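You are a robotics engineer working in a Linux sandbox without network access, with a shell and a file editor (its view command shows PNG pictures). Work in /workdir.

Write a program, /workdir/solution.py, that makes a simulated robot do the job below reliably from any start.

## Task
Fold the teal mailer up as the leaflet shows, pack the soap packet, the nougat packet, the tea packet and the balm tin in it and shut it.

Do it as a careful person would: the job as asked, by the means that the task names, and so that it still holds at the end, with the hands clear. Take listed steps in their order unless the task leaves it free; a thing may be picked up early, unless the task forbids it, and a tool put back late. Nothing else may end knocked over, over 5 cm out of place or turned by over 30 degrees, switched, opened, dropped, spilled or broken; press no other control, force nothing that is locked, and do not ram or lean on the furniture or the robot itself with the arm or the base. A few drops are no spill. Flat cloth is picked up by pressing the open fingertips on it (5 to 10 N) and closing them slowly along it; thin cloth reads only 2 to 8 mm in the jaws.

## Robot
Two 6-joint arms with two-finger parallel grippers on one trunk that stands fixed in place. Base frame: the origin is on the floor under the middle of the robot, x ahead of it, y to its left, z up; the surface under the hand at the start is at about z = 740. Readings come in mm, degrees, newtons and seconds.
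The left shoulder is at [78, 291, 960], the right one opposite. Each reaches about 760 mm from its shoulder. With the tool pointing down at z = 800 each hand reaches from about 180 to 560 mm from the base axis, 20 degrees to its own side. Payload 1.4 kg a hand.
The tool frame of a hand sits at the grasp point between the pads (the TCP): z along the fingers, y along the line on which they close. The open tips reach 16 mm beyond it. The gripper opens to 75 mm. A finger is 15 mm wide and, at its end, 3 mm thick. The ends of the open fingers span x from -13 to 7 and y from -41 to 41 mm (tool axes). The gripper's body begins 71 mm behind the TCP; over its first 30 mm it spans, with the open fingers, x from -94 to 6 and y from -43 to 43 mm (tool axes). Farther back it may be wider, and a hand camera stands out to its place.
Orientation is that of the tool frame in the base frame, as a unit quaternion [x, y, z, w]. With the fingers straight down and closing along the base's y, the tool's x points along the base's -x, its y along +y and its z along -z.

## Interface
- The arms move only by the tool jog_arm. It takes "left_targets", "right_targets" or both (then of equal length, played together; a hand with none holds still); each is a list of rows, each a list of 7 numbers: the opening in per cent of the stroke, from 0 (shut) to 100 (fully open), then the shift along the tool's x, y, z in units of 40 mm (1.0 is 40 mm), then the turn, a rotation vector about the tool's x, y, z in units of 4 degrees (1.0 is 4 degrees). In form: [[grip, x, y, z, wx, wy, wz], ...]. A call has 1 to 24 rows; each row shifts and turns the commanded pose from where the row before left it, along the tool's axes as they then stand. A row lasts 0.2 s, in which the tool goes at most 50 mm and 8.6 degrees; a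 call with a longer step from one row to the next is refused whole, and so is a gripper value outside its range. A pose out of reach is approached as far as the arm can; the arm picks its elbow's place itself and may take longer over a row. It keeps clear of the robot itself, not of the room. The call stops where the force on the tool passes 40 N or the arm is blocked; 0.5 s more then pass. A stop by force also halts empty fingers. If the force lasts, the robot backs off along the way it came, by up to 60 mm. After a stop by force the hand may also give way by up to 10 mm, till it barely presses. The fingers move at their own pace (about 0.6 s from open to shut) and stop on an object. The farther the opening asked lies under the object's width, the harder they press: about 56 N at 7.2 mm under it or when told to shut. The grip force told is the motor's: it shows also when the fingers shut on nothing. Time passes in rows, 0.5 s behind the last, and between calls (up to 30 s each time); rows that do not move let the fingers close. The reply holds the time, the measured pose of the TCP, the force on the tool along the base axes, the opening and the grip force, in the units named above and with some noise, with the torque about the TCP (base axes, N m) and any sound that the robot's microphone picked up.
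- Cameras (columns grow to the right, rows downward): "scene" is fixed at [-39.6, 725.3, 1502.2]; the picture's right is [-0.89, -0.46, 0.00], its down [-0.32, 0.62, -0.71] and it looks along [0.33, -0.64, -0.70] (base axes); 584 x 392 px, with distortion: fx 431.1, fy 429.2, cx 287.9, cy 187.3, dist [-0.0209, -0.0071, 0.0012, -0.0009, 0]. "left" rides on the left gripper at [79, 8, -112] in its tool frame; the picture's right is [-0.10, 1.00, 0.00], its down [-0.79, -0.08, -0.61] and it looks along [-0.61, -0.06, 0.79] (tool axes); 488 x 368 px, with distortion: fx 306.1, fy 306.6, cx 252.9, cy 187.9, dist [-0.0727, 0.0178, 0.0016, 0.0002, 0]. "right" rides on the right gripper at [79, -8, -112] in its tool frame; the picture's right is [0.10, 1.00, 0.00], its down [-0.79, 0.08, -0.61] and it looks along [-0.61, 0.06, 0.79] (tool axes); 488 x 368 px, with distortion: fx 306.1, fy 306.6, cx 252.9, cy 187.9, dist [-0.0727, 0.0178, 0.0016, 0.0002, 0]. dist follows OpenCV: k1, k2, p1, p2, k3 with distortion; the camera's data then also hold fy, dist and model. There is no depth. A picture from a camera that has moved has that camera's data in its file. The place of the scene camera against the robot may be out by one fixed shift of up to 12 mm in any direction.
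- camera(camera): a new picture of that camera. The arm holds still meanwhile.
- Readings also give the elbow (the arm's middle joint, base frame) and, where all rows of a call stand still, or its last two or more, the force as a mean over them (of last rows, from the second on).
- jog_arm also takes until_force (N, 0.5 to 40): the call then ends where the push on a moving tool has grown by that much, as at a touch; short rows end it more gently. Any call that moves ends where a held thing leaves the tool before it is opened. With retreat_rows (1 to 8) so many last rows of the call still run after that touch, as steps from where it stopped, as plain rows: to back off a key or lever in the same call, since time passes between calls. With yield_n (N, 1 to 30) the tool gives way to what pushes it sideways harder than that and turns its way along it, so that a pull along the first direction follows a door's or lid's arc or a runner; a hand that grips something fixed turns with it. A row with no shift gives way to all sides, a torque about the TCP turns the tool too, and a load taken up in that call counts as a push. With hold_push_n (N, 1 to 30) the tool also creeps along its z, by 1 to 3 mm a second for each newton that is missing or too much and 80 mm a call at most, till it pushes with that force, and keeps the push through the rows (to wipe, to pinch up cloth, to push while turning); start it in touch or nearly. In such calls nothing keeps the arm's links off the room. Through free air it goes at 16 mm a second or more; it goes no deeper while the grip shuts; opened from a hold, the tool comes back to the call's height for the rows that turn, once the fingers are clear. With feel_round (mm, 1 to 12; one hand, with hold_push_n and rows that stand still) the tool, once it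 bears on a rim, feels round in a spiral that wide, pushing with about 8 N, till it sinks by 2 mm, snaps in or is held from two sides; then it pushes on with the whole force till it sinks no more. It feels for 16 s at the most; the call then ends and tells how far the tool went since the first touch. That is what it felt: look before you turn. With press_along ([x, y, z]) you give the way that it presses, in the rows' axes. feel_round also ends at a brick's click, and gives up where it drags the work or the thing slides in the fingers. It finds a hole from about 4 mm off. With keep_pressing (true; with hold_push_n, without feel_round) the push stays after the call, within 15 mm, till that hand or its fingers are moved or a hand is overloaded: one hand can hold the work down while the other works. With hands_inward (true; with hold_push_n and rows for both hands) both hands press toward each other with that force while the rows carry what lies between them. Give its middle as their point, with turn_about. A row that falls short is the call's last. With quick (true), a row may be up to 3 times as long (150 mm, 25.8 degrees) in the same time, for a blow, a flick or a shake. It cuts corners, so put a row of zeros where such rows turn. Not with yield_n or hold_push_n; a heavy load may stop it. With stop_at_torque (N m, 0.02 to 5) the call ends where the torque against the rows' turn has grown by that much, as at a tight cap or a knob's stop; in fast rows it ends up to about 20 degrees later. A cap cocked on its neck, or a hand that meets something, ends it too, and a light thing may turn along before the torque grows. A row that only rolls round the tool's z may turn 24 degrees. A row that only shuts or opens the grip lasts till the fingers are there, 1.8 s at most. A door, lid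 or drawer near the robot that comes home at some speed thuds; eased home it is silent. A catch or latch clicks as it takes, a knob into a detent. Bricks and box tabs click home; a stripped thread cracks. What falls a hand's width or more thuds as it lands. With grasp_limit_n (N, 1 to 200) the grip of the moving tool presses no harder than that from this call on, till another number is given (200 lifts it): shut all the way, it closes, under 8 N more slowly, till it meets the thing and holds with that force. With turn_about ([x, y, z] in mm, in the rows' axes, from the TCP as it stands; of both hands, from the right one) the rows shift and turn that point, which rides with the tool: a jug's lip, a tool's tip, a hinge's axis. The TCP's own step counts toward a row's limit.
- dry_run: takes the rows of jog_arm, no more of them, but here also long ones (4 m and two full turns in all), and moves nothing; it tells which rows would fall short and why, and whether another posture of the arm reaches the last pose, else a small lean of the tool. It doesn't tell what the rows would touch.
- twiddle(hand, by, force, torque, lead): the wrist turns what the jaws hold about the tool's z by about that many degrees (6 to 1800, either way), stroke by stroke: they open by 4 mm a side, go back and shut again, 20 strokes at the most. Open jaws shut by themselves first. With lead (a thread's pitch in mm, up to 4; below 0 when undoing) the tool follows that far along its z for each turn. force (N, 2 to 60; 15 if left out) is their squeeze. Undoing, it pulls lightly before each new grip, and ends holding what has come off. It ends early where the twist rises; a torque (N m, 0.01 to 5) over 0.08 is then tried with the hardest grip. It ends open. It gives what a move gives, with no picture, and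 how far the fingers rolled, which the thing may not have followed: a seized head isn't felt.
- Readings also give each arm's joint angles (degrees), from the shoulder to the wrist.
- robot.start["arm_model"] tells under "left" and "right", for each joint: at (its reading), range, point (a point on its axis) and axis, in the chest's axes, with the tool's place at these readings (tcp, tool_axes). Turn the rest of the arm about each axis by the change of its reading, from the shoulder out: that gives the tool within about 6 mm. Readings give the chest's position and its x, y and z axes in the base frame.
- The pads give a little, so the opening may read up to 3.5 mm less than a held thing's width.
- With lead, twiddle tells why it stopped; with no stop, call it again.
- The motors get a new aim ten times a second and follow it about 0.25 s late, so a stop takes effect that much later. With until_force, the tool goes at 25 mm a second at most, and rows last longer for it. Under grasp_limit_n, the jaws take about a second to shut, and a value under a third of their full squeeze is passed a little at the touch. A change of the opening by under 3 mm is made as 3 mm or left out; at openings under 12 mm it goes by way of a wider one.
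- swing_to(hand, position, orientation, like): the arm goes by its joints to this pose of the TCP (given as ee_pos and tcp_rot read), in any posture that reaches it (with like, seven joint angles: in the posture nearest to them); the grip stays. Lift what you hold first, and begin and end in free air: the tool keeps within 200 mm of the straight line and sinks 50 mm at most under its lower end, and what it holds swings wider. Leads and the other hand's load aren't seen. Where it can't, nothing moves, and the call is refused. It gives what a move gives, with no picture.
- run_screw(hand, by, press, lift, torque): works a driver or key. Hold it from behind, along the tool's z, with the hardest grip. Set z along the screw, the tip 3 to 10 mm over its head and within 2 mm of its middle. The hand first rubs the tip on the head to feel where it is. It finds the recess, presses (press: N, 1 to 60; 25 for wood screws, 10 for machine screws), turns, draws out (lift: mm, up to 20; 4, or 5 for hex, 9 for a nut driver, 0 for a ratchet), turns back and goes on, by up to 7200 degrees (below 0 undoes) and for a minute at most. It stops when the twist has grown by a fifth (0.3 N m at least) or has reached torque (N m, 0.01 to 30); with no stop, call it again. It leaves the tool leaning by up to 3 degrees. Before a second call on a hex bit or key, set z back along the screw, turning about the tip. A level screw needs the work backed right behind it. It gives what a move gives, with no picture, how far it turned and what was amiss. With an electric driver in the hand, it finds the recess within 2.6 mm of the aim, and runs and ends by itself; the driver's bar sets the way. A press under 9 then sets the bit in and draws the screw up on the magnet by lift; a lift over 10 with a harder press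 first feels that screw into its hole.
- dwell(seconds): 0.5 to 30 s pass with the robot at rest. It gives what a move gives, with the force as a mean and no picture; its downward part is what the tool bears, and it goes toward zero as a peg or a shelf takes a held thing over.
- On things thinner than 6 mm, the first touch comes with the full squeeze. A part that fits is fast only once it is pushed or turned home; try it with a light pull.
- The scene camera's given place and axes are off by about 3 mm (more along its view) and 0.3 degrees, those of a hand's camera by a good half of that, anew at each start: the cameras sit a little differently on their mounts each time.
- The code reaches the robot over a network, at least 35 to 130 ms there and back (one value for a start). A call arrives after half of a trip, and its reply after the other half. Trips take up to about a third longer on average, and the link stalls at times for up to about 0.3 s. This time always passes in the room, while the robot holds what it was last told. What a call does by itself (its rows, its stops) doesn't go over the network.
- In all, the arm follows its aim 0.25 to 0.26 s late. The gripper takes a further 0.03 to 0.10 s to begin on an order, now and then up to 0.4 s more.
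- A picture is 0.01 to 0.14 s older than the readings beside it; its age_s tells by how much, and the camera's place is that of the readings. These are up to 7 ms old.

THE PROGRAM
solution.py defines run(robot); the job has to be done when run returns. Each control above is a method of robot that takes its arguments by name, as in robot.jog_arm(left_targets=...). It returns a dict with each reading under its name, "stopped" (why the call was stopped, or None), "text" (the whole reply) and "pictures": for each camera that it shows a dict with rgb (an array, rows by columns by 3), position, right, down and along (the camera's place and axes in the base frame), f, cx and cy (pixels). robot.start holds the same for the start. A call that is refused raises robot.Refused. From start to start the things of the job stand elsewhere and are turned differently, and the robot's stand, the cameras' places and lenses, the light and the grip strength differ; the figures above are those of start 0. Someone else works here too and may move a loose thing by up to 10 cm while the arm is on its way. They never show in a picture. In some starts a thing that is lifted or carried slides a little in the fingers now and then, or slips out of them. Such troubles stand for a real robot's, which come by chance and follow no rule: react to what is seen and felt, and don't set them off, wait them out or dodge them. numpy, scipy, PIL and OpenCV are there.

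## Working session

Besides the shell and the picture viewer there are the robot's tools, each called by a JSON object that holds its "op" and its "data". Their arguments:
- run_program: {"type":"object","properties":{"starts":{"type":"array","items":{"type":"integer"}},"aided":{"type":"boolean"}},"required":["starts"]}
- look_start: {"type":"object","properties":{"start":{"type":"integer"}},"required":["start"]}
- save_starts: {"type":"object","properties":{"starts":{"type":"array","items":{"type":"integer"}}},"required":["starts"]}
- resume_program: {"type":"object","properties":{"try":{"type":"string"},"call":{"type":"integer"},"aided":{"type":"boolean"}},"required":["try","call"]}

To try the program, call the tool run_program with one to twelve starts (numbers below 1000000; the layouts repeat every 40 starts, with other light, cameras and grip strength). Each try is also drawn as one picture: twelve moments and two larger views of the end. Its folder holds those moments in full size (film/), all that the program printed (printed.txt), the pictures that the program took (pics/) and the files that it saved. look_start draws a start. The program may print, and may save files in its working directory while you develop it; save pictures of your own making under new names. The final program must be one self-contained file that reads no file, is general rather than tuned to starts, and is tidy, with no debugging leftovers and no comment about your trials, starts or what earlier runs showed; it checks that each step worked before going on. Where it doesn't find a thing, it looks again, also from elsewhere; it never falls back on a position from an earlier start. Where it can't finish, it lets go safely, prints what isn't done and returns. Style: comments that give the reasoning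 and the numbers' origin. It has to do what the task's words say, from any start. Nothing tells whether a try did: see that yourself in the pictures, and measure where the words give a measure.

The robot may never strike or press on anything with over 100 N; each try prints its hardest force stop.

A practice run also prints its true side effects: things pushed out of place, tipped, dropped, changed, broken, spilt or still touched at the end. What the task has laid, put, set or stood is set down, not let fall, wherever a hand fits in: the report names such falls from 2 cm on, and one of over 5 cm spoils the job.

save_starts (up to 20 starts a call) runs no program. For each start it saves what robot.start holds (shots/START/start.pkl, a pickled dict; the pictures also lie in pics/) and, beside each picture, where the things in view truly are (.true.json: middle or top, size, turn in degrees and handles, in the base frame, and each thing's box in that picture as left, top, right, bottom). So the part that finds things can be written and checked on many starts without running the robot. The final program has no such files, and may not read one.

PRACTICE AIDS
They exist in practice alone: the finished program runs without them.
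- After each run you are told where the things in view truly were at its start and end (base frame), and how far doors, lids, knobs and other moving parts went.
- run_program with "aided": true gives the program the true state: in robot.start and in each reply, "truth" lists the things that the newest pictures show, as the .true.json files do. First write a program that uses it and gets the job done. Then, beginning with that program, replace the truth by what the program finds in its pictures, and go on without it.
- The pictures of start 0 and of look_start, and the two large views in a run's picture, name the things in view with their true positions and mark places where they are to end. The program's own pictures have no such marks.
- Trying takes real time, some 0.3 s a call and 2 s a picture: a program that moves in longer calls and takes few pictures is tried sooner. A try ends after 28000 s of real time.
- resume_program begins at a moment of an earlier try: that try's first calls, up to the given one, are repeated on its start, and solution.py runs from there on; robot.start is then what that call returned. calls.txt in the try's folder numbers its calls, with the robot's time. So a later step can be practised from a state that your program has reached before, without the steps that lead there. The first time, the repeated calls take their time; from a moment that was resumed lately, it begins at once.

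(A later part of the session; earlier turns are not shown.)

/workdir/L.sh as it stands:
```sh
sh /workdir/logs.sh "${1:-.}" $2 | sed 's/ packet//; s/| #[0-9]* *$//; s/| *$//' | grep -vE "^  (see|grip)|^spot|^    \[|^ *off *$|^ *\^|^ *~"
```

```bash
cd /workdir && cat src/f_fold.py; cat dev.py
```

```text
# ----------------------------------------------------------------- folding




def level(degrees):
    return np.array([cosd(degrees), sind(degrees), 0.0])


def other(hand):
    return RIGHT if hand == LEFT else LEFT


class Crease:
    """A point on a crease of the blank lying on the table, the direction from its flap to
    the panel that the flap folds onto, and the flap's length."""

    def __init__(self, x, y, inward, length):
        self.point, self.inward, self.length = np.array([x, y, 0.0]), inward, length

    def arc(self, radius, angle):
        """The point of the flap's underside at this radius when it is folded by `angle`."""
        across, out = level(self.inward), CARD / 2
        return (self.point + UP * out + radius * (UP * sind(angle) - across * cosd(angle))
                - out * (UP * cosd(angle) + across * sind(angle)))

    def normal(self, angle):
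        """The direction in which the flap moves at that angle."""
        return UP * cosd(angle) + level(self.inward) * sind(angle)


class Folder:
    """Hand movements on the mailer, given in its frame."""

    def __init__(self, rig):
        self.rig = rig
        self.box = np.eye(4)
        self.angles = dict.fromkeys(HINGES, 0.0)

    def at(self, point, rot, jaw=0.0):
        """The tool pose that puts the fingertips (or the one `jaw` mm along the tool's y) on a point."""
        return self.box @ pose(np.asarray(point, float) - rot @ (0, jaw, TIP), rot)

    def own(self, hand, point, rot, jaw=0.0):
        """The same for figures given for the right hand, mirrored across the box for the left."""
        if hand == RIGHT:
            return self.at(point, rot, jaw)
        return self.at(np.multiply(point, (-1, 1, 1)), rot * np.outer((-1, 1, 1), (1, -1, 1)), -jaw)

    def way(self, hand, direction):
        return self.box[:3, :3] @ np.multiply(direction, (1 if hand == RIGHT else -1, 1, 1))

    def tip(self, hand, jaw=0.0):
        return apply(inv(self.box) @ self.rig.where(hand), (0, jaw, TIP))

    def choose(self, hand, options, path_of):
        """The first of several ways to hold the hand that keeps well off the joints' limits, else the best.
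        Each gives poses and pushes, which have to be in reach even if the mailer slips 8 mm toward the robot."""
        scores = []
        for poses, pushes in map(path_of, options):
            scores.append(min(self.rig.ease(hand, [shifted(p, (x, 0, 0)) for p in poses], pushes) for x in (0, -8)))
            if scores[-1] > 12:
                break
        if max(scores) < 0:
            raise Trouble(f"the {hand} arm can't reach the mailer there")
        return options[int(np.argmax(scores))]

    def park(self, *hands, out=290.0, target=(410, 0, TABLE)):
        """Out of the other hand's way, with the camera on the middle of the table."""
        self.rig.travel({h: gaze((320, out * self.rig.arms[h].side, 1010), target) for h in hands},
                        {h: STROKE for h in hands})

    def stow(self, *hands):
        """Far out to the side, which leaves the whole middle to the other hand."""
        self.rig.travel({h: pose((310, 400 * self.rig.arms[h].side, 1000), hand_down(0, 12, 0)) for h in hands})

    def rise(self, hand, by=70.0):
        aim = self.rig.aim[hand]
        self.rig.play({hand: [aim] + self.rig.steps(aim, [shifted(aim, UP * by)], 25)})

    def press(self, hand, target, force, jaw=0.0):
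        """Come down on a pose from 12 mm above, slowly as the table is hard, and lean on it."""
        rig = self.rig
        rows = rig.steps(rig.aim[hand], [shifted(target, UP * 12)], 25)
        rows += rig.steps(rows[-1], [target], 4)
        pushes = [np.zeros(3)] * len(rows) + [(0, 0, -f, jaw) for f in np.linspace(3, force, 5)]
        rig.play({hand: rows + [target] * 6}, pushes={hand: pushes})

    def prise_path(self, crease, heading, pitch, inside=11.0):
        across = level(crease.inward)
        jaw = np.sign(hand_down(heading)[:, 1] @ across) / 2

        def rolled(angle, width):
            rot = turn(np.cross(UP, across), angle) @ hand_down(heading, pitch, heading)
            return self.at(crease.point + across * inside + UP * CARD, rot, jaw * width)

        return rolled, jaw

    def prise(self, hand, creases, pitches, roll=45.0):
        """Lift a flap off the table. No fingertip gets under flat card, so one finger presses beside
        the crease while the other squeezes the flap's edge, and the hand rolls about the first."""
        rig = self.rig
        flat, force = -2.5, 26.0        # the outer finger stands on the table, a card's thickness lower

        def path(option):
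            (rolled, jaw), width = self.prise_path(*option, 15), option[0].length + 11
            lean = (*(4 * self.box[:3, :3] @ level(option[0].inward) - force * UP), 1.1 * jaw * width)
            return ([shifted(rolled(flat, STROKE), UP * 60), rolled(flat, STROKE), *(rolled(a, width) for a in (flat, 20, roll)),
                     shifted(rolled(roll * 0.8, width), UP * 25), shifted(rolled(roll / 3, width), UP * 75)],
                    [0 * UP, -force * UP, lean, lean, lean, 0 * UP])

        option = self.choose(hand, [(c, c.inward + s, p) for p in pitches for c in creases for s in (90, -90)], path)
        crease, (rolled, jaw), inside = option[0], self.prise_path(*option), 11.0
        inward, width = self.box[:3, :3] @ level(crease.inward), crease.length + 11
        rig.travel({hand: shifted(rolled(flat, STROKE), UP * 60)}, {hand: STROKE})
        # The open jaws span a flap with 17 mm to spare, and the hand skids a few as it bears down.
        for _ in range(3):
            rolled = self.prise_path(*option, inside)[0]
            self.press(hand, rolled(flat, STROKE), force, 0.55 * jaw * STROKE)
            short = 11 - (self.tip(hand, jaw * STROKE) - crease.point) @ level(crease.inward)
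            note('  short', round(short, 1))
            if abs(short) < 2:
                break
            inside += short
        # The pressing finger slides under a squeeze of more than about 15 N. Should it do so under less,
        # the set widths keep it from crossing the crease before the flap is steep enough to stop it.
        lean = 4 * inward - force * UP
        rig.play({hand: [rolled(flat, g) for g in np.r_[np.linspace(STROKE, width, 4)[1:], [width] * 3]]},
                 {hand: crease.length + 1}, {hand: [(*lean, 0.6 * jaw * width)]}, grasp_limit_n=13)
        note('prise', option[0].point[:2], option[1:], 'caught', rig.gap(hand), rig.reading[hand + '_grasp_force'])
        width = min(width, max(crease.length, rig.gap(hand)))
        angles = np.r_[np.arange(flat, roll, 3), [roll] * 3]
        rig.play({hand: [rolled(a, width - 3 * a / roll) for a in angles]},
                 {hand: crease.length + 1 - 3.1 * np.searchsorted((12, 24, 36), angles)}, {hand: [(*lean, 1.1 * jaw * width)]})
        kept = rig.reading[hand + "_grasp_force"] > 4
        note('  kept', rig.gap(hand), rig.reading[hand + "_grasp_force"])
        rig.play({hand: [rolled(roll, width)] * 3}, {hand: STROKE},
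                 {hand: [(0, 0, -f, jaw * width) for f in (force, force / 2, 0)]}, grasp_limit_n=200)
        rig.move(hand, shifted(rolled(roll * 0.8, width), UP * 25), shifted(rolled(roll / 3, width), UP * 75), pace=20)
        note('  off')
        return kept

    def back_wall(self, hand, bend=142.0):
        """Scoop up the lid by the prised tuck and bend the back wall far over, while the other hand pins
        the floor. Both work on one line along the blank, or they would turn it."""
        rig, holder = self.rig, other(hand)
        back = Crease(0, 56.4, -90, 58)

        def mark(y, z, lean, x, swing):
            return self.own(hand, (x, y, z), rz(swing) @ hand_down(180, lean, -90))

        def pinned(x, swing):
            return self.own(hand, (x, -32, CARD + 2.5), rz(swing) @ hand_down(180, 54, 90))

        scoop = [(292, 64, 55), (292, 14, 55), (290, 4, 55), (262, 4, 55)]
        lift = [(y, z, 57) for y, z in ((258, 30), (245, 80), (205, 125), (160, 150), (115, 140), (88, 95))]
        angles = np.linspace(80, bend, 7)
        sweep = [(*back.arc(50, a)[1:], np.interp(a, (80, 120, 145), (55, 38, 30))) for a in angles]
        swings = (0, 10, -10, 20, -20, 30, -30)
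        x = float(np.clip((395 - self.box[0, 3]) / self.way(hand, (1, 0, 0))[0], -45, 45))
        swing = self.choose(hand, swings, lambda s: ([mark(*key, x, s) for key in scoop + lift + sweep], None))
        pin = pinned(x, self.choose(holder, swings, lambda s: ([pinned(x, s)] * 2, [0 * UP, -20 * UP])))
        scoop, lift, sweep = ([mark(*key, x, swing) for key in keys] for keys in (scoop, lift, sweep))
        note('back', round(x), swing)
        rig.travel({holder: shifted(pin, UP * 80), hand: scoop[0]}, {holder: 0, hand: 0})
        self.press(holder, pin, 20)
        rig.move(hand, scoop[1], pace=20)
        rig.move(hand, *scoop[2:], pace=5)
        note('under', self.tip(hand))
        rig.move(hand, *lift, pace=12)
        push, _ = rig.drive(hand, [(p, self.way(hand, back.normal(a))) for p, a in zip(sweep, angles)], 3, 8)
        rig.robot.dwell(seconds=8)
        rig.back_off(hand, sweep[-3::-2] + [mark(110, 75, 55, x, swing), mark(135, 205, 55, x + 40, swing)], push)
        self.rise(holder, 15)
        rig.move(holder, shifted(rig.aim[holder], self.box[:3, :3] @ (0, -90, 70)))
        note('off')

    def prise_front(self, hand):
        return self.prise(hand, [Crease(x, -56.4, 90, 58.2) for x in (45, -45, 70, -70, 25, -25)], (8, 15, 0, 22))

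    def prise_tuck(self, hand):
        return self.prise(hand, [Crease(x, 224.3, -90, 51.5) for x in (0, 25, -25, 48, -48)], (0, 8, 15, 22, -15))
"""dev harness: loads src/*.py into one namespace, logs, checkpoints"""
import glob,pickle,os,time,traceback
for _f in sorted(glob.glob('/workdir/src/*.py')): exec(compile(open(_f).read(),_f,'exec'))
np.set_printoptions(precision=1,suppress=True,linewidth=200)
def log(*a,**k):
    with open('log.txt','a') as f: print(*a,file=f,**k)
SHORT={'front wall':'F','back wall':'B','lid':'lid','tuck flap':'T','left front ear':'lfe','right front ear':'rfe','left back ear':'lbe','right back ear':'rbe','left outer wall':'lo','left wall top':'lt','left inner wall':'li','right outer wall':'ro','right wall top':'rt','right inner wall':'ri','left lid wing':'lw','right lid wing':'rw'}
class Spy:
    def __init__(s,robot,n=0):
        s.robot=robot;s.Refused=robot.Refused;s.start=dict(robot.start);s.n=n;s.truth={};s.see(robot.start);s.t=0
    def see(s,r):
        s.truth={t['name']:t for t in r.get('truth',[])}
    def __getattr__(s,name):
        def call(**kw):
            r=getattr(s.robot,name)(**kw);s.n+=1;s.see(r);s.t=r.get('time',s.t)
            if r.get('stopped'): log('   #%d stopped: %s'%(s.n,r['stopped']))
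            for l in r['text'].split('\n'):
                if any(w in l for w in('short','heard')): log('   #%d'%s.n,l[:200])
            return r
        return call
    def angles(s): return {v:s.truth['teal mailer '+k]['now'] for k,v in SHORT.items() if 'teal mailer '+k in s.truth}
    def state(s,only=None):
        m=s.truth.get('teal mailer');a=s.angles()
        return ('' if only else '#%d '%s.n)+s.delta(dict(a,**(dict(x=m['centre'][0],y=m['centre'][1],yaw=m['yaw'],tilt=m['tilt']) if m else {})))
    seen={}
    def delta(s,a):
        ch={k:v for k,v in a.items() if abs(v-s.seen.get(k,0))>=(0.6 if k in "FB" else 1.5)};s.seen.update(ch);return ' '.join(f'{k}={v:.0f}' for k,v in ch.items())
    def box(s):
        m=s.truth['teal mailer'];return pose([*m['centre'][:2],740],rz(m['yaw']))
def save(name,rig,**kw):
    d={k:v for k,v in rig.__dict__.items() if k!='robot'}
    pickle.dump(dict(rig=d,n=rig.robot.n,**kw),open(f'ck_{name}.pkl','wb'));log(f'== ck {name} at call {rig.robot.n} t={rig.robot.t:.0f}')
def load(robot,run,name):
    d=pickle.load(open(glob.glob(f'/workdir/runs/{run}*/ck_{name}.pkl'.replace('/*/','/'))[0],'rb'))
    rig=Rig.__new__(Rig);rig.__dict__.update(d['rig']);rig.robot=Spy(robot,d['n']);return rig,d
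def tipT(B,p,R): return B@pose(np.array(p,float)-R@[0,0,TIP],R)
def tip(rig,h,B): return apply(inv(B)@rig.where(h),[0,0,TIP])
def shot(rig,*cams):
    for c in cams or ['scene']: rig.picture(c)
def relocate(rig,h,B):
    v=rig.picture(h);f=fit_camera(v,inv(B)@v.place,(30,20,12,8,5,3,3))
    Bn=v.place@inv(f[0]);p=apply(inv(Bn)@rig.where(h),[0,0,TIP]);w=apply(Bn,[p[0],p[1],0])
    R=rz(yaw_of(Bn));return pose([*(w-R@[p[0],p[1],0])[:2],740],R)
def ptT(B,p,R,pt): return B@pose(np.array(p,float)-R@np.array(pt,float),R)
def ptat(rig,h,B,pt): return apply(inv(B)@rig.where(h),pt)
def leanof(rig,h,B):
    z=(inv(B)@rig.where(h))[:3,2];return np.degrees([np.arctan2(z[0],-z[2]),np.arctan2(z[1],-z[2])])
def segd(a0,a1,b0,b1):
    u=a1-a0;v=b1-b0;w=a0-b0
    a=(u*u).sum(-1)+1e-9;b=(u*v).sum(-1);c=(v*v).sum(-1)+1e-9;d=(u*w).sum(-1);e=(v*w).sum(-1)
    s=np.clip((b*e-c*d)/(a*c-b*b+1e-6),0,1);t=np.clip((b*s+e)/c,0,1);s=np.clip((b*t-d)/a,0,1)
    return np.linalg.norm(w+s[...,None]*u-t[...,None]*v,axis=-1)
CAPN=['motor','back','front','cam','brk','rail','f+','f-','g+','g-','fore','wrist','w2']
def capsules(arm,q,op):
    T,P,A=arm.chain(q);s=arm.side;o=op/2
    C=np.array([[-44,0,-170,-44,0,-110,34],[-80,-28,-87,-80,28,-87,17],[-10,-28,-87,-10,28,-87,17],[85,-8,-112,85,8,-112,24],[0,0,-110,70,0,-120,14],[-44,-45,-95,-44,45,-95,14],
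     [0,o+2,12,0,o+12,-60,7],[0,-o-2,12,0,-o-12,-60,7],[0,o+2,12,-80,o+12,-58,7],[0,-o-2,12,-80,-o-12,-58,7]],float)
    return np.r_[apply(T,C[:,:3]),P[2:5]],np.r_[apply(T,C[:,3:6]),P[3:6]],np.r_[C[:,6],40,50,30]
def clearance(arms,q,op=(0,0)):
    a0,a1,ra=capsules(arms[LEFT],q[0],op[0]);b0,b1,rb=capsules(arms[RIGHT],q[1],op[1])
    d=segd(a0[:,None],a1[:,None],b0[None],b1[None])-ra[:,None]-rb;i,j=np.unravel_index(d.argmin(),d.shape)
    return round(d.min()),CAPN[i],CAPN[j]
def offline(i=15):
    st=pickle.load(open(f'/workdir/shots/{i}/start.pkl','rb'));return {h:Arm(st,h) for h in HANDS}
def ik(arm,T,push=None):
    az=np.degrees(np.arctan2(T[1,3]-300*arm.side,T[0,3]-60));best=None
    for roll in (0,-80,80):
        c,q,m=arm.command_for(T,np.array([-az,30,90,60,90,roll]),push)
        if m<.5: return q
def guarded(f):
    def run(robot):
        t=time.time()
        try: f(robot)
        except Exception: log(traceback.format_exc()[-500:])
        log('wall %.0f'%(time.time()-t))
    return run
SPY=[None]
def note(*a,end=None): log(*a,'|',SPY[0].state(end) if SPY[0] else '',end=';  ' if end else None)
_load=load
def load(robot,run,name):
    rig,d=_load(robot,run,name);SPY[0]=rig.robot;return rig,d
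def fresh(robot):
    SPY[0]=Spy(robot);return Rig(SPY[0])
def truebox(spy):
    m=spy.truth['teal mailer'];B=pose([*m['centre'][:2],740],rz(m['yaw']));P=[];Q=[]
    for k,t in spy.truth.items():
        for nm,x in(('left outer wall',-98.3),('right outer wall',98.3)):
            if k.endswith(nm): P.append([x,0]);Q.append(t['pivot'][:2])
        for nm,y in(('front wall',-56.4),('back wall',56.4)):
            if k.endswith(nm): P.append([0,y]);Q.append(t['pivot'][:2])
    P=np.array(P+[[0,0]],float);Q=np.array(Q+[m['centre'][:2]])
    f=lambda x:np.r_[(P@rz(x[2])[:2,:2].T+x[:2]-Q).ravel(),x[2]-m['yaw']]
    x=least_squares(f,[*m['centre'][:2],m['yaw']]).x;return pose([x[0],x[1],740],rz(x[2]))
def cheat(F,off=(3.8,-.4,0)):
    F.rig.picture('scene');F.box=shifted(truebox(F.rig.robot),off);note('box',F.box[:2,3],round(yaw_of(F.box),1))
DEBUG=False
ALL=[]
def keep(name,obj):
    import gzip;pickle.dump(obj,open(name+'.pkl','wb'))
def renew(v,gap=0,rig=None):
    d=dict(rgb=v.rgb,right=v.place[:3,0],down=v.place[:3,1],along=v.place[:3,2],position=v.place[:3,3],f=v.focal[0],fy=v.focal[1],cx=v.centre[0],cy=v.centre[1],dist=v.dist)
    w=View(d,v.name)
    if v.name in HANDS: w.hide(v.place@inv(v.seat),gap)
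    return w
def miss(F,thing,place):
    q=np.round(np.array(getattr(thing,'quality',(0,0)))*[100,1]).astype(int);t=F.rig.robot.truth.get(thing.name)
    if place is None: return None,q
    if not t: return place[:2,3].round(),q
    return place[:2,3].round(),'err',place[:2,3]-t['centre'][:2],0 if thing.round else round((yaw_of(place)-t['yaw']+90)%180-90),q
def slim(v):
    w=View.__new__(View);w.__dict__.update({k:x for k,x in v.__dict__.items() if k not in('cool','teal','warm','hue','vivid','bright','chroma')});return w
def fat(v):
    w=renew(v);w.clear=v.clear;return w
LONG={'F':'front','B':'back','lid':'lid','T':'tuck','lfe':'left front ear','rfe':'right front ear','lbe':'left back ear','rbe':'right back ear','lo':'left outer','lt':'left top','li':'left inner','ro':'right outer','rt':'right top','ri':'right inner','lw':'left wing','rw':'right wing'}
SEEN=[]
def seen(F,views,before,doubtful,agreement):
    spy=F.rig.robot;tb=truebox(spy) if 'teal mailer' in spy.truth else None;ta=spy.angles()
    SEEN.append(dict(V=[slim(v) for v in views],before=before,doubtful=doubtful,fixed=F.fixed,box=F.box,angles=dict(F.angles),tb=tb,ta=dict(spy.seen),n=spy.n))
    bad={k:round(F.angles[LONG[k]]) for k,v in ta.items() if abs(F.angles[LONG[k]]-v)>7 or LONG[k] in doubtful}
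    note('SEE',F.box[:2,3].round(),round(yaw_of(F.box),1),'' if tb is None else 'err %.0f %.0f %.1f'%(*(F.box-tb)[:2,3],wrap(yaw_of(F.box)-yaw_of(tb))),' '.join(f'{k}~{v}' for k,v in bad.items()),'%.2f'%agreement)
def ck(F,name): save(name,F.rig,F={k:v for k,v in F.__dict__.items() if k!='rig'})
def resume(robot,run,name):
    rig,d=load(robot,run,name);F=Job(rig);F.__dict__.update(d['F']);return F
STAGES=['calibrate','clear_table','line_up','calibrate','stand_back_wall','face_robot','stand_front_wall','fold_ears','stand_outer_walls','lock_side_walls','pack_all','fold_wings','close_lid']
def stages(F,a=0,b=None):
    try:
        for i,n in list(enumerate(STAGES))[a:b]: getattr(F,n)();ck(F,str(i+1))
    finally:
        keep('views',dict(V=[(n,slim(v)) for n,v in ALL],hue=F.table and F.table.chroma));keep('seen',SEEN)
def auto(robot,*cands):
    """resume from whichever of the checkpoints 'run:ck' matches robot.start"""
    for c in cands:
        run,name=c.split(':')
        for f in glob.glob(f'/workdir/runs/{run}*/ck_{name}.pkl'):
            r=pickle.load(open(f,'rb'))['rig']['reading']
            if np.abs(np.array(r['left_joint angles']+r['right_joint angles'])-np.array(robot.start['left_joint angles']+robot.start['right_joint angles'])).max()<0.25 and abs(r['time']-robot.start['time'])<3:
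                log('resumed',f.split('/')[-2],name);return resume(robot,f.split('/')[-2]+'/',name),int(name)
    raise Exception('no checkpoint matches')
DEBUG_SKIP=[]
```

```bash
cd /workdir && for s in 49 53; do echo "=== $s"; awk '/== ck 9 /{f=1} f' runs/113_start$s/log.txt | cut -c1-220 | head -32; done; echo === 48; awk '/== ck 8 /{f=1} f' runs/113_start48/log.txt | cut -c1-200 | head -50
```

```text
=== 49
== ck 9 at call 550 t=832
pin [13.  -8.   0.8] [-1.   0.2 17.2] | #553 
rails [-89.4   8.8  52.4] | #558 F=86 B=64 lfe=78 lo=14 lt=-0 li=20 ro=35
square [-112.7   24.1    1.3] | #559 F=84 B=56 lbe=0 lo=-0 lt=1 li=17 ro=32 x=452
eased [-112.8   25.6    1.6] | #560 lbe=-7
clamped 2.5 [149.4 -10.8  35.5] | #566 rt=11 ri=7
turned 2.8 [140.7  -8.2  42.4] | #567 ro=41 rt=78 ri=12
off | #570 ro=33 rt=39 ri=16
    [175.  33.  36.  54.] [177.  -8.  34.] 35.6 | #572 ri=18
   #584 stopped: stopped in row 1 (right hand): the held thing left the tool; the commanded pose is now the measured one
   #587 stopped: stopped in row 2 (right hand): the held thing left the tool; the commanded pose is now the measured one
   #588 stopped: stopped (right hand): the held thing left the tool; the commanded pose is now the measured one
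down [93.6  6.9 44.7] | #598 F=80 rfe=90 lbe=6 rbe=90 lt=-1 ro=90 rt=22 ri=107 x=459 y=2 yaw=-87
pinched 0 26.0 [76.7 18.  47.1] | #599 lbe=11 rt=19 ri=111 x=467 y=8
pinched 4 25.4 [77.1 19.5 47.7] | #600 
pinched 8 23.9 [77.3 18.9 48.6] | #601 
    [101.5  30.   13.    0. ] [87. 15. 50.] 23.2 | #602 lo=2
again 23.2 | #603 lfe=79
slid [76.5 12.9 49. ] 25.4 | #605 rt=24 ri=103 x=464
    [101.5  30.   13.    0. ] [88. 16. 51.] 21.7 | #607 rt=18 ri=111 x=466
again 21.7 | #608 y=10
slid [75.9 14.  50. ] 23.9 | #610 rt=24 ri=103
    [101.5  30.   13.    0. ] [86. 15. 53.] 20.5 | #612 rt=18 ri=112
again 20.5 | #613 
slid [75.9 14.1 51.2] 22.6 | #615 F=80 rbe=92 rt=24 ri=102
    [101.5  30.   13.    0. ] [86. 16. 53.] 19.2 | #617 lfe=81 rbe=90 rt=18 ri=112
again 19.2 | #618 
slid [75.5 15.  52.1] 21.4 | #620 rbe=92 rt=24 ri=102
    [101.5  30.   13.    0. ] [84. 18. 55.] 18.0 | #622 B=64 rbe=90 rt=18 ri=110 y=12
again 17.1 | #623 rt=16 ri=113
slid [75.5 18.  53.4] 19.5 | #625 rbe=91 rt=24 ri=102
off | #628 rfe=85 rbe=82 ro=75 rt=36 ri=71 x=455 y=-2 yaw=-92
=== 53
== ck 9 at call 563 t=901
pin [11.9 -7.4  0.7] [ 0.2 -0.7 16.7] | #566 
rails [-86.7   1.7  53.6] | #572 F=81 B=67 lfe=76 lo=13 li=26
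square [-82.9  36.   45.5] | #573 F=84 B=46 lbe=78 lt=-0 li=23 ro=32
   #574 stopped: stopped in row 3 (left hand): the force on the tool passed its limit at 162 N (the readings are from after the stop); the commanded pose is now the measured one
eased [-110.5   45.    10.1] | #576 B=47 lbe=-3 lo=1 li=20 x=457
clamped 2.5 [149.2  -9.9  36.7] | #582 ro=34 rt=8 ri=8
turned 2.5 [142.5  -9.9  36.9] | #583 lbe=-5 ro=31 rt=86 ri=12
off | #586 lbe=-3 rt=44 ri=16
    [175.  33.  36.  54.] [175.  -9.  35.] 35.6 | #588 
down [78.8 25.1 56.8] | #611 B=57 lfe=78 rfe=123 lbe=8 rbe=121 ro=98 rt=60 ri=23 x=479 y=16 yaw=-84
pinched 0 0.0 [94.1  4.3 27.4] | #612 lfe=79 rfe=88 rbe=87 lo=3 ro=85 rt=42 ri=19 x=475 y=22
    [101.5  30.   13.    0. ] [108. -11.  26.] 13.0 | #613 lfe=84 rfe=85 lbe=6 rbe=81 lo=4 ro=77 rt=41 x=468 y=30 yaw=-88
again 0.0 | #614 rfe=81 rbe=76 ro=68
slid [108.4 -32.4   2.1] 0.0 | #616 ro=64 rt=44 x=466
    [101.5  30.   13.    0. ] [107. -13.  24.] 13.0 | #618 B=55 rfe=83 lbe=9 rbe=78 lo=6 ro=72 x=470 y=35 yaw=-86 tilt=4
again 0.0 | #619 rfe=80 rbe=73 ro=64
slid [106.3 -32.3   2.6] 0.0 | #621 lfe=79 rfe=78 ro=59 ri=21 x=467 y=38 yaw=-88 tilt=0
    [101.5  30.   13.    0. ] [105. -12.  26.] 13.0 | #623 F=74 B=54 rfe=82 rbe=76 ro=69 x=470 y=40 yaw=-86 tilt=3
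again 0.0 | #624 rfe=78 rbe=72 ro=58
slid [107.  -32.6   2.8] 0.0 | #626 lfe=77 ro=56 tilt=0
    [101.5  30.   13.    0. ] [105. -12.  26.] 13.0 | #628 B=53 rfe=81 ro=65 x=473 y=43
again 0.0 | #629 rfe=77 ro=56
slid [106.6 -32.3   2.6] 0.0 | #631 
    [101.5  30.   13.    0. ] [105. -11.  26.] 13.0 | #633 B=52 lfe=74 rfe=80 lbe=8 ro=64 x=477 yaw=-83
again 0.0 | #634 rfe=77 ro=56
slid [107.2 -32.4   2.6] 0.0 | #636 
off | #639 B=51 lfe=72 x=482 y=46 yaw=-80 tilt=2
seat [112.1 -23.2   3.1] | #642 F=76 ro=19 x=477 y=54 yaw=-84 tilt=0
SEE [544.  62.] -91.3 err 53 -14 -6.0 F~90 B~7 rfe~90 lbe~34 lo~18 lt~65 li~66 ro~50 rt~95 ri~90 0.81 | #657 B=54 lbe=16 lo=11 ro=27 x=491 y=76 tilt=41
TROUBLE the right arm can't reach where it has to go | #658 rbe=70
SEE [544.  66.] -97.9 err 50 -11 -12.6 F~90 rfe~90 lbe~31 lt~71 li~66 ro~51 rt~91 ri~69 0.71 | #672 
=== 48
== ck 8 at call 517 t=769
pin [-7.7 -6.4 -2.3] [ 2.  -0.1 26.9] | #521 
    [234.  14.   0.  54.] [235. -10.  15.] 0.0 | #523 
    [206.   5.   0.  54.] [209.  -7.   7.] 0.0 | #524 
    [ 82.9 102.4   0.   54. ] [ 85.  -9. 101.] 0.0 | #526 B=74 rfe=86 rbe=86 ro=80 rt=8 ri=37
    [190.  70.   0.  54.] [190.  -9.  70.] 0.0 | #527 rfe=80 rbe=72 ro=38 rt=1 ri=22
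SEE [452. -12.] -92.5 err 4 -2 -0.5 rbe~89 ro~38 0.90 | #540 
pin [14.5 -6.4  0.4] [-0.5 -0.4 17.5] | #544 
    [234.  14.   0.  54.] [-233.  -11.   14.] 0.0 | #546 
    [206.   5.   0.  54.] [-206.   -9.    7.] 0.0 | #547 
    [ 82.9 102.4   0.   54. ] [-84. -12. 103.] 0.0 | #549 
    [190.  70.   0.  54.] [-190.  -10.   72.] 0.0 | #550 
SEE [452. -12.] -92.5 err 4 -2 -0.5 rbe~95 0.90 | #563 
pin [15.  -6.1  0.3] [-0.4 -0.1 18.2] | #567 
    [234.  14.   0.  54.] [-234.  -12.   15.] 0.0 | #569 
    [206.   5.   0.  54.] [-207.   -9.    7.] 0.0 | #570 
    [ 82.9 102.4   0.   54. ] [-84. -11. 103.] 0.0 | #572 
    [190.  70.   0.  54.] [-189.  -10.   70.] 0.0 | #573 
SEE [452. -12.] -92.3 err 4 -2 -0.1 rbe~97 0.90 | #586 
pin [15.9 -6.7  0.5] [-1.5  0.  17.7] | #590 
    [234.  14.   0.  54.] [-235.  -11.   14.] 0.0 | #592 
    [206.   5.   0.  54.] [-207.   -9.    7.] 0.0 | #593 
    [ 82.9 102.4   0.   54. ] [-84. -13. 103.] 0.0 | #595 
    [190.  70.   0.  54.] [-191.  -11.   70.] 0.0 | #596 
SEE [452. -11.] -92.3 err 4 -1 -0.1 rbe~98 0.90 | #609 
pin [14.7 -7.6  0.5] [-1.2 -0.8 17.9] | #613 
    [234.  14.   0.  54.] [-236.  -11.   14.] 0.0 | #615 
    [206.   5.   0.  54.] [-208.   -9.    7.] 0.0 | #616 
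    [ 82.9 102.4   0.   54. ] [-85. -12. 102.] 0.0 | #618 
    [190.  70.   0.  54.] [-190.  -10.   70.] 0.0 | #619 
SEE [452. -11.] -92.3 err 4 -1 -0.1 rbe~98 0.90 | #632 
~~~~~~~~^^^^^^^^^^^^^^^^^^^^^^^^^^^
  File "/workdir/src/j_job.py", line 77, in fold
    self.persist(f"the {name} won't stay folded", attempt, lambda: self.angles[name] > least,
    ~~~~~~~~~~~~^^^^^^^^^^^^^^^^^^^^^^^^^^^^^^^^^^^^^^^^^^^^^^^^^^^^^^^^^^^^^^^^^^^^^^^^^^^^^
                 lambda: self.see(name), tries)
                 ^^^^^^^^^^^^^^^^^^^^^^^^^^^^^^
  File "/workdir/src/i_things.py", line 265, in persist
    raise Trouble(complaint)
dev.Trouble: the left outer won't stay folded

wall 1079
```

```bash
cd /workdir && awk '/== ck 6 /{f=1} /== ck 8 /{f=0} f' runs/113_start48/log.txt | cut -c1-200 | head -50; ls runs/113_start48 runs/113_start48/film | head -40
```

```text
== ck 6 at call 328 t=503
  short 1.7 | #330 
prise [-163.    3.] (90, 25) caught 68.5 11.7 | #331 x=439 y=-1
   #332 stopped: stopped in row 18 (left hand): the held thing left the tool; the commanded pose is now the measured one
  kept 44.4 0.0 | #335 li=17 y=-5
  off | #337 B=83 y=-9
SEE [448. -10.] -90.4 err 8 -1 -0.4 li~10 0.94 | #347 
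  short 1.3 | #349 
prise [-163.    3.] (90, 25) caught 68.1 9.6 | #350 y=-7
  kept 49.2 12.6 | #351 li=67 x=441 y=-10
  off | #353 B=82 li=32 y=-15
SEE [449. -16.] -89.8 err 8 -2 -0.0 li~27 0.94 | #363 
  short 3.5 | #365 
  short 0.9 | #366 
prise [163.   3.] (90, 25) caught 67.0 12.2 | #367 y=-17
  kept 55.9 9.3 | #368 ri=49
  off | #370 ri=21 y=-13
SEE [449. -14.] -89.8 err 8 -1 -0.0 ri~20 0.94 | #380 
pin [32.6 16.4 -8.4] [-2.3  0.  25.2] | #383 
under [ -17.5 -103.2   12.6] | #386 
held | #405 F=139 B=81 lfe=-8 rfe=-8 x=448 y=-10 yaw=-92
off | #409 F=82 lfe=-1 rfe=-1
SEE [453. -10.] -92.5 err 5 -0 -0.5 F~84 T~18 0.93 | #419 
== ck 7 at call 419 t=637
pin [ 9.5 -6.2 -5.7] [ 0.8  0.6 25.2] | #422 B=78
held 1.0 | #437 B=74 lbe=130
off | #439 lbe=75
held 1.0 | #453 F=75 lfe=138
off | #455 lfe=80
SEE [453. -11.] -92.3 err 5 -1 -0.2 lfe~78 0.92 | #468 
pin [-8.7 -6.2 -2.9] [-0.5  0.7 27.2] | #471 
held 1.0 | #486 B=76 rbe=125
off | #488 rbe=72
held 1.0 | #502 F=73 rfe=138
off | #504 rfe=80
SEE [452. -10.] -92.3 err 4 -0 -0.2 rfe~79 rbe~89 0.92 | #517 
runs/113_start48:
calls.txt
ck_1.pkl
ck_2.pkl
ck_3.pkl
ck_4.pkl
ck_5.pkl
ck_6.pkl
ck_7.pkl
ck_8.pkl
film
film.png
log.txt
pics
printed.txt
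seen.pkl
solution.py
survey.pkl
views.pkl

runs/113_start48/film:
00_0s.png
01_37s.png
02_74s.png
03_113s.png
04_171s.png
05_243s.png
06_322s.png
07_452s.png
08_620s.png
09_725s.png
10_847s.png
11_974s.png
```

```bash
cd /workdir && cat src/d_blank.py | head -70; cat src/e_model.py
```

```text
# ------------------------------------------------------------ the flat blank
# Box frame: origin on the table under the middle of the floor panel, x along the
# long side, y toward the lid, z up. All sizes were measured on the blank, in mm.

CARD = 3.0
HALF_OUTLINE = [
    (0, -104.5), (7, -107.5), (10.5, -114.6), (95, -114.6), (95, -112.8), (122, -110.6), (146.5, -97.6),
    (146.5, -60), (146.5, -57.9), (156.3, -57.9), (163, -54), (218.8, -50.9), (218.8, 50.9), (163, 54),
    (156.3, 57.9), (146.5, 57.9), (146.5, 60), (146.5, 97.6), (122, 110.4), (95, 112.3), (95, 114.6), (87, 117),
    (99.5, 120.8), (112, 130), (125.5, 147.6), (135, 164.2), (135, 200.4), (87.2, 216.6), (87.2, 224.3),
    (81.9, 224.3), (81.9, 256), (78.6, 266.4), (72, 272.6), (62, 275.8), (0, 275.8)]
OUTLINE = np.array(HALF_OUTLINE + [(-x, y) for x, y in HALF_OUTLINE[-2:0:-1]], float)


def search_blank(views):
    """The pose at which the blank's outline best covers teal and leaves wood outside,
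    and the share of the blank that is seen there."""
    evidence = np.clip(sum(v.from_above(v.teal * 1.0 - v.warm) for v in views), -1, 1).astype(np.float32)
    half, best = 78, (-np.inf,)
    padded = np.pad(evidence, half)
    for yaw in range(0, 360, 3):
        shape = np.zeros((2 * half + 1,) * 2, np.float32)
        corners = (OUTLINE @ rz(yaw)[:2, :2].T)[:, ::-1] / CELL + half
        cv2.fillPoly(shape, [np.round(corners).astype(np.int32)], 1)
        ring = cv2.dilate(shape, np.ones((11, 11))) - shape
        _, score, _, (column, row) = cv2.minMaxLoc(cv2.matchTemplate(padded, shape - 0.6 * ring, cv2.TM_CCORR))
        if score > best[0]:
            best = score, pose(GROUND[row, column], rz(yaw)), score / (shape + 0.6 * ring).sum()
    return best[1:]


def edge_points(polygon, spacing=4.0, shortest=8.0):
    """Points along an anticlockwise polygon's sides, with their outward normals."""
    points, normals = [], []
    for a, b in zip(polygon, np.roll(polygon, -1, 0)):
        length = np.linalg.norm(b - a)
        if length >= shortest:
            count = max(1, int(length / spacing))
            points += [a + (b - a) * (i + 0.5) / count for i in range(count)]
            normals += [np.array([b[1] - a[1], a[0] - b[0]]) / length] * count
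    return np.array(points), np.array(normals)


def match_outline(view, place, reach):
    """Pair the blank's outline, seen from `place` (box frame), with the teal-to-wood edges within
    `reach` pixels. Gives the model points, the pixels found and the edges' normals there."""
    flat, normal = edge_points(OUTLINE)
    # An edge that faces the camera shows the card's dark side, which ends on the table.
    facing = ((place[:2, 3] - flat) * normal).sum(1) > 0
    points = np.c_[flat, np.where(facing, 0, CARD)]
    pixels = view.project(points, place)
    along = view.project(points + np.c_[-normal[:, 1], normal[:, 0], 0 * facing], place) - pixels
    across = np.c_[along[:, 1], -along[:, 0]] / (np.linalg.norm(along, axis=1)[:, None] + 1e-9)
    outward = view.project(points + np.c_[normal, 0 * facing], place) - pixels
    across *= np.sign((outward * across).sum(1))[:, None]
    offsets = np.arange(-reach - 3, reach + 3.1, 0.5)
    lines = pixels[:, None] + across[:, None] * offsets[None, :, None]
    teal, warm, red = (view.sample(image, lines) for image in (view.teal, view.warm, view.rgb[..., 0]))
    rise = (red[:, 7:-5] - red[:, 5:-7]).clip(0) * (teal[:, :-12] > 0.5) * (warm[:, 12:] > 0.5)
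    offsets = offsets[6:-6]
    score = rise / (1 + (offsets / reach) ** 2)
    weight = rise ** 2 * (np.abs(np.arange(len(offsets)) - score.argmax(1)[:, None]) <= 3)
    found = pixels + across * ((weight * offsets).sum(1) / (weight.sum(1) + 1e-9))[:, None]
    good = score.max(1) > 3
    return points[good], found[good], across[good]


def edge_misses(view, place, matches):
    points, pixels, normals = matches
    return ((view.project(points, place) - pixels) * normals).sum(1)
# ------------------------------------------------------- the jointed mailer

def mirrored(polygon):
    return [(-x, y) for x, y in polygon[::-1]]


def whole(half):
    return half + mirrored([p for p in half if p[0]])


def build_panels():
    """Each panel: its parent, a point of its crease, the direction from it to its parent,
    and its anticlockwise outline on the flat blank."""
    panels = {
        "floor": (None, (0, 0), 0, whole([(98.3, -56.4), (98.3, 56.4)])),
        "front": ("floor", (0, -56.4), 90, whole([(0, -104.5), (7, -107.5), (10.5, -114.6), (95, -114.6), (95, -56.4)])),
        "back": ("floor", (0, 56.4), -90, whole([(95, 56.4), (95, 114.6)])),
        "lid": ("back", (0, 114.6), -90, whole([(87.2, 114.6), (87.2, 224.3)])),
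        "tuck": ("lid", (0, 224.3), -90,
                 whole([(81.9, 224.3), (81.9, 256), (78.6, 266.4), (72, 272.6), (62, 275.8)]))}
    ear = [(95, 60), (146.5, 60), (146.5, 97.6), (122, 110.5), (95, 112.5)]
    right = {
        "front ear": ("front", 95, [(x, -y) for x, y in ear[::-1]]),
        "back ear": ("back", 95, ear),
        "outer": ("floor", 98.3, [(98.3, -57.9), (156.3, -57.9), (156.3, 57.9), (98.3, 57.9)]),
        "top": ("outer", 156.3, [(156.3, -57.9), (163, -54), (163, 54), (156.3, 57.9)]),
        "inner": ("top", 163, [(163, -54), (218.8, -50.9), (218.8, 50.9), (163, 54)]),
        "wing": ("lid", 87.2, [(87.2, 117), (99.5, 120.8), (112, 130), (125.5, 147.6), (135, 164.2),
                               (135, 200.4), (87.2, 216.6)])}
    for name, (parent, x, outline) in right.items():
        for side, sign in ((LEFT, -1), (RIGHT, 1)):
            panels[f"{side} {name}"] = (f"{side} {parent}" if parent in right else parent, (sign * x, 0),
                                        90 + 90 * sign, outline if sign > 0 else mirrored(outline))
    return {name: (parent, np.array([*at, CARD / 2]), inward, np.array(outline, float))
            for name, (parent, at, inward, outline) in panels.items()}


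PANELS = build_panels()


def panel_poses(angles):
    """For each panel, the motion that takes it from the flat blank to its folded place."""
    poses = {}
    for name, (parent, at, inward, _) in PANELS.items():
        rot = turn((-sind(inward), cosd(inward), 0), angles.get(name, 0.0))
        poses[name] = poses.get(parent, np.eye(4)) @ pose(at - rot @ at, rot)
    return poses


SLABS = {name: np.array([(x, y, z) for x, y in panel[3] for z in (0, CARD)]) for name, panel in PANELS.items()}
HINGES = list(PANELS)[1:]
# The walls and the lid meet other panels at a right angle; the flaps can fold farther.
FARTHEST = [91 if name.split()[-1] in ("front", "back", "outer", "lid") else 130 for name in HINGES]


def flat_pose(x, y, yaw):
    return pose((x, y, TABLE), rz(yaw))


class Sheets(Silhouette):
    """Card is teal on its faces but brown on its cut edges, so only the face toward a camera counts."""

    def covers(self, x):
        slabs = self.solids_of(x)
        return [view.cover([s[int((view.place[:3, 3] - s[0]) @ (s[1] - s[0]) > 0)::2] for s in slabs])
                for view in self.views]


def fit_mailer(views, box, expected, doubtful=(), fixed=()):
    """The mailer's pose and its creases' angles from its silhouette, and how well that agrees with the
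    pictures. Doubtful creases are searched over their whole range; an angle that makes no difference
    to the silhouette stays as expected."""
    def solids_of(x):
        place = flat_pose(*x[:3])
        return [apply(place @ motion, SLABS[name]) for name, motion in panel_poses(dict(zip(HINGES, x[3:]))).items()]

    def cost(x):
        # A degree off the expected angle has to gain 2 pixels.
        return 2.0 * np.abs(x - prior)[3:].sum() + 100 * np.abs(x[3:] - x[3:].clip(-3, FARTHEST)).sum()

    fit = Sheets(views, [np.clip((v.cool - 0.02) / 0.07, -1, 1) for v in views], solids_of)
    prior = np.r_[box[:2, 3], yaw_of(box), [expected.get(name, 0.0) for name in HINGES]]
    whole_body = np.r_[4, 4, 1.5, np.zeros(len(HINGES))]
    x, _ = fit.climb(prior, whole_body, (8, 3, 1))
    for name in list(doubtful) * 2:
        trials = np.tile(x, (14, 1))
        trials[1:, 3 + HINGES.index(name)] = np.arange(0, 130, 10)
        x = max(trials, key=lambda t: fit.score(t) - cost(t))
        x, _ = fit.climb(x, whole_body, (1,))
    x, _ = fit.climb(x, np.r_[2, 2, 0.6, [3.0 * (name not in fixed) for name in HINGES]], (2, 1, 0.4), cost)
    return flat_pose(*x[:3]), dict(zip(HINGES, x[3:])), fit.agreement(x)[0]
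```

```bash
cd /workdir && sed -n '/def square/,/def free_outer/p' bak/src_105/g_walls.py; for d in runs/097_* runs/105_* runs/113_*; do echo -n "$(basename $d) "; awk '/== ck 9 /{f=1} f' $d/log.txt | grep -E '^(rails|square|eased)' | head -3 | sed 's/| #[0-9]* //; s/ l[a-z]*=[-0-9]*//g; s/ r[a-z]*=[-0-9]*//g' | tr '\n' ' ' | cut -c1-190; echo; done
```

```text
    def square(self, hand, heading=3.0):
        """Lay the fingers' slanted backs on two ears and draw them together: the long walls stand up."""
        rig, rot = self.rig, hand_down(heading, 41, heading + 180)
        self.stand_by(hand, rot, 72)
        rig.move(hand, self.own(hand, (80, -5, 125), rot))
        self.press(hand, self.own(hand, (80, -3, 64), rot), 20)
        note('rails', self.tip(hand))
        gaps = np.linspace(72, 42, 8)
        rig.play({hand: [self.own(hand, (80, -3, z), rot) for z in np.linspace(64, 58, 8)]}, {hand: gaps},
                 {hand: [(0, 0, -22)]})
        note('square', self.tip(hand), rig.force(hand))

    def free_outer(self, hand):
097_start0 rails [-92.2  -0.6  53.3] F=77 square [-95.2  -0.6  45.3] [-0.8  2.4 13.1] F=89 B=84 

097_start10 
097_start11 rails [-89.4  -2.9  55.2] square [-91.2  -2.8  47.6] [-2.1  3.3 15.5] F=88 B=84 

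097_start12 rails [-87.5  -1.1  58.1] F=80 square [-90.2  -2.1  50.2] [-1.1  1.9 14.8] F=90 B=84 

097_start13 rails [-88.7  -2.   57. ] F=80 square [-91.9  -1.3  49.2] [ 0.   3.  14.8] F=86 B=83 

097_start14 rails [-91.8   1.2  55.2] F=78 square [-94.3   0.6  47.9] [-1.2  2.3 14.5] F=85 B=88 

097_start2 rails [-90.5  -1.2  53.3] F=75 square [-95.7  -0.7  44.6] [ 0.2  1.3 12.9] F=88 B=83 

097_start3 
097_start4 rails [-91.2  -2.   55.1] square [-95.    0.   47.8] [-1.8  1.9 14.4] F=81 B=82 rails [-87.3  -7.2  51.6]  

097_start6 rails [-90.2  -0.5  56.5] square [-92.3  -0.7  48.9] [ 0.4  2.  15. ] F=89 B=83 

097_start8 rails [-93.3  -3.   54.9] square [-97.   -1.4  47.5] [-0.8  4.  13.1] F=83 B=82 

097_start9 rails [-89.5  -1.7  57. ] F=80 square [-92.8  -0.4  49.6] [-1.2  3.2 15.5] F=86 B=82 

105_start1 
105_start10 rails [-87.3  -2.6  54. ] square [-89.5  -3.5  46. ] [-0.3  1.6 22. ] F=92 B=87 

105_start15 rails [-91.1  -3.3  54.2] square [-93.6  -3.5  46.2] [-1.2  0.6 22.5] F=91 B=88 

105_start16 rails [-90.6   2.3  53.7] F=83 B=68 square [-93.4  -0.4  46. ] [ 0.7  3.3 21.6] F=86 B=87 

105_start17 rails [-91.1  -0.4  51.6] F=80 square [-94.4  -0.8  43.7] [-0.8  2.1 21.3] F=92 B=86 rails [-86.5  -7.5  48.9] 

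105_start18 rails [-94.   -3.6  50.8] F=75 square [-99.   -3.6  41.1] [ 1.   3.4 21.1] F=91 B=86 

105_start19 rails [-92.9  -1.4  52.2] square [-97.3  -0.6  43.6] [-3.1  3.5 22.1] F=90 B=86 

105_start3 rails [-89.6  -7.7  52.6] B=74 square [-91.9  -7.4  45.1] [ 0.6  2.1 21.2] F=88 B=90 

105_start5 rails [-89.1  -6.1  49.7] square [-93.5  -4.5  41.1] [-1.   2.  22.8] F=89 B=87 

105_start7 rails [-90.6  -5.6  54.3] square [-93.8  -5.1  46.5] [-1.3  2.7 23.1] F=89 B=88 

113_start41 rails [-88.4   1.2  55. ] F=78 square [-91.1  -0.4  45. ] F=90 B=89 eased [-91.   -0.1  44.9] F=88 B=86 

113_start43 rails [-86.5  -5.2  54.2] B=73 square [-88.1  -7.2  44. ] F=84 B=90 eased [-87.7  -7.3  44.9] F=82 B=88 

113_start44 rails [-89.2  -0.5  50.4] F=77 B=69 square [-90.7  -4.1  39.7] F=90 B=87 eased [-90.6  -4.5  39.8] F=88 B=85 

113_start48 
113_start49 rails [-89.4   8.8  52.4] F=86 B=64 square [-112.7   24.1    1.3] F=84 B=56 x=452 eased [-112.8   25.6    1.6] 

113_start50 rails [-90.3  -1.4  52. ] F=77 square [-91.5  -5.6  42.2] F=91 B=87 eased [-91.2  -5.7  43.4] F=89 B=85 

113_start51 rails [-86.3  -3.3  50.7] square [-88.5  -5.8  40. ] F=88 B=90 eased [-88.5  -5.4  41.3] F=85 B=87 

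113_start52 rails [-87.4  -2.4  53.7] F=77 square [-90.7  -4.2  42.3] F=88 B=88 eased [-90.6  -4.2  42.7] F=86 B=85 

113_start53 rails [-86.7   1.7  53.6] F=81 B=67 square [-82.9  36.   45.5] F=84 B=46 eased [-110.5   45.    10.1] B=47 x=457 

113_start57 rails [-86.3  -1.5  52.8] F=79 square [-88.5  -4.   41.5] F=91 B=86 eased [-88.4  -4.   42.4] F=89 B=83 
```

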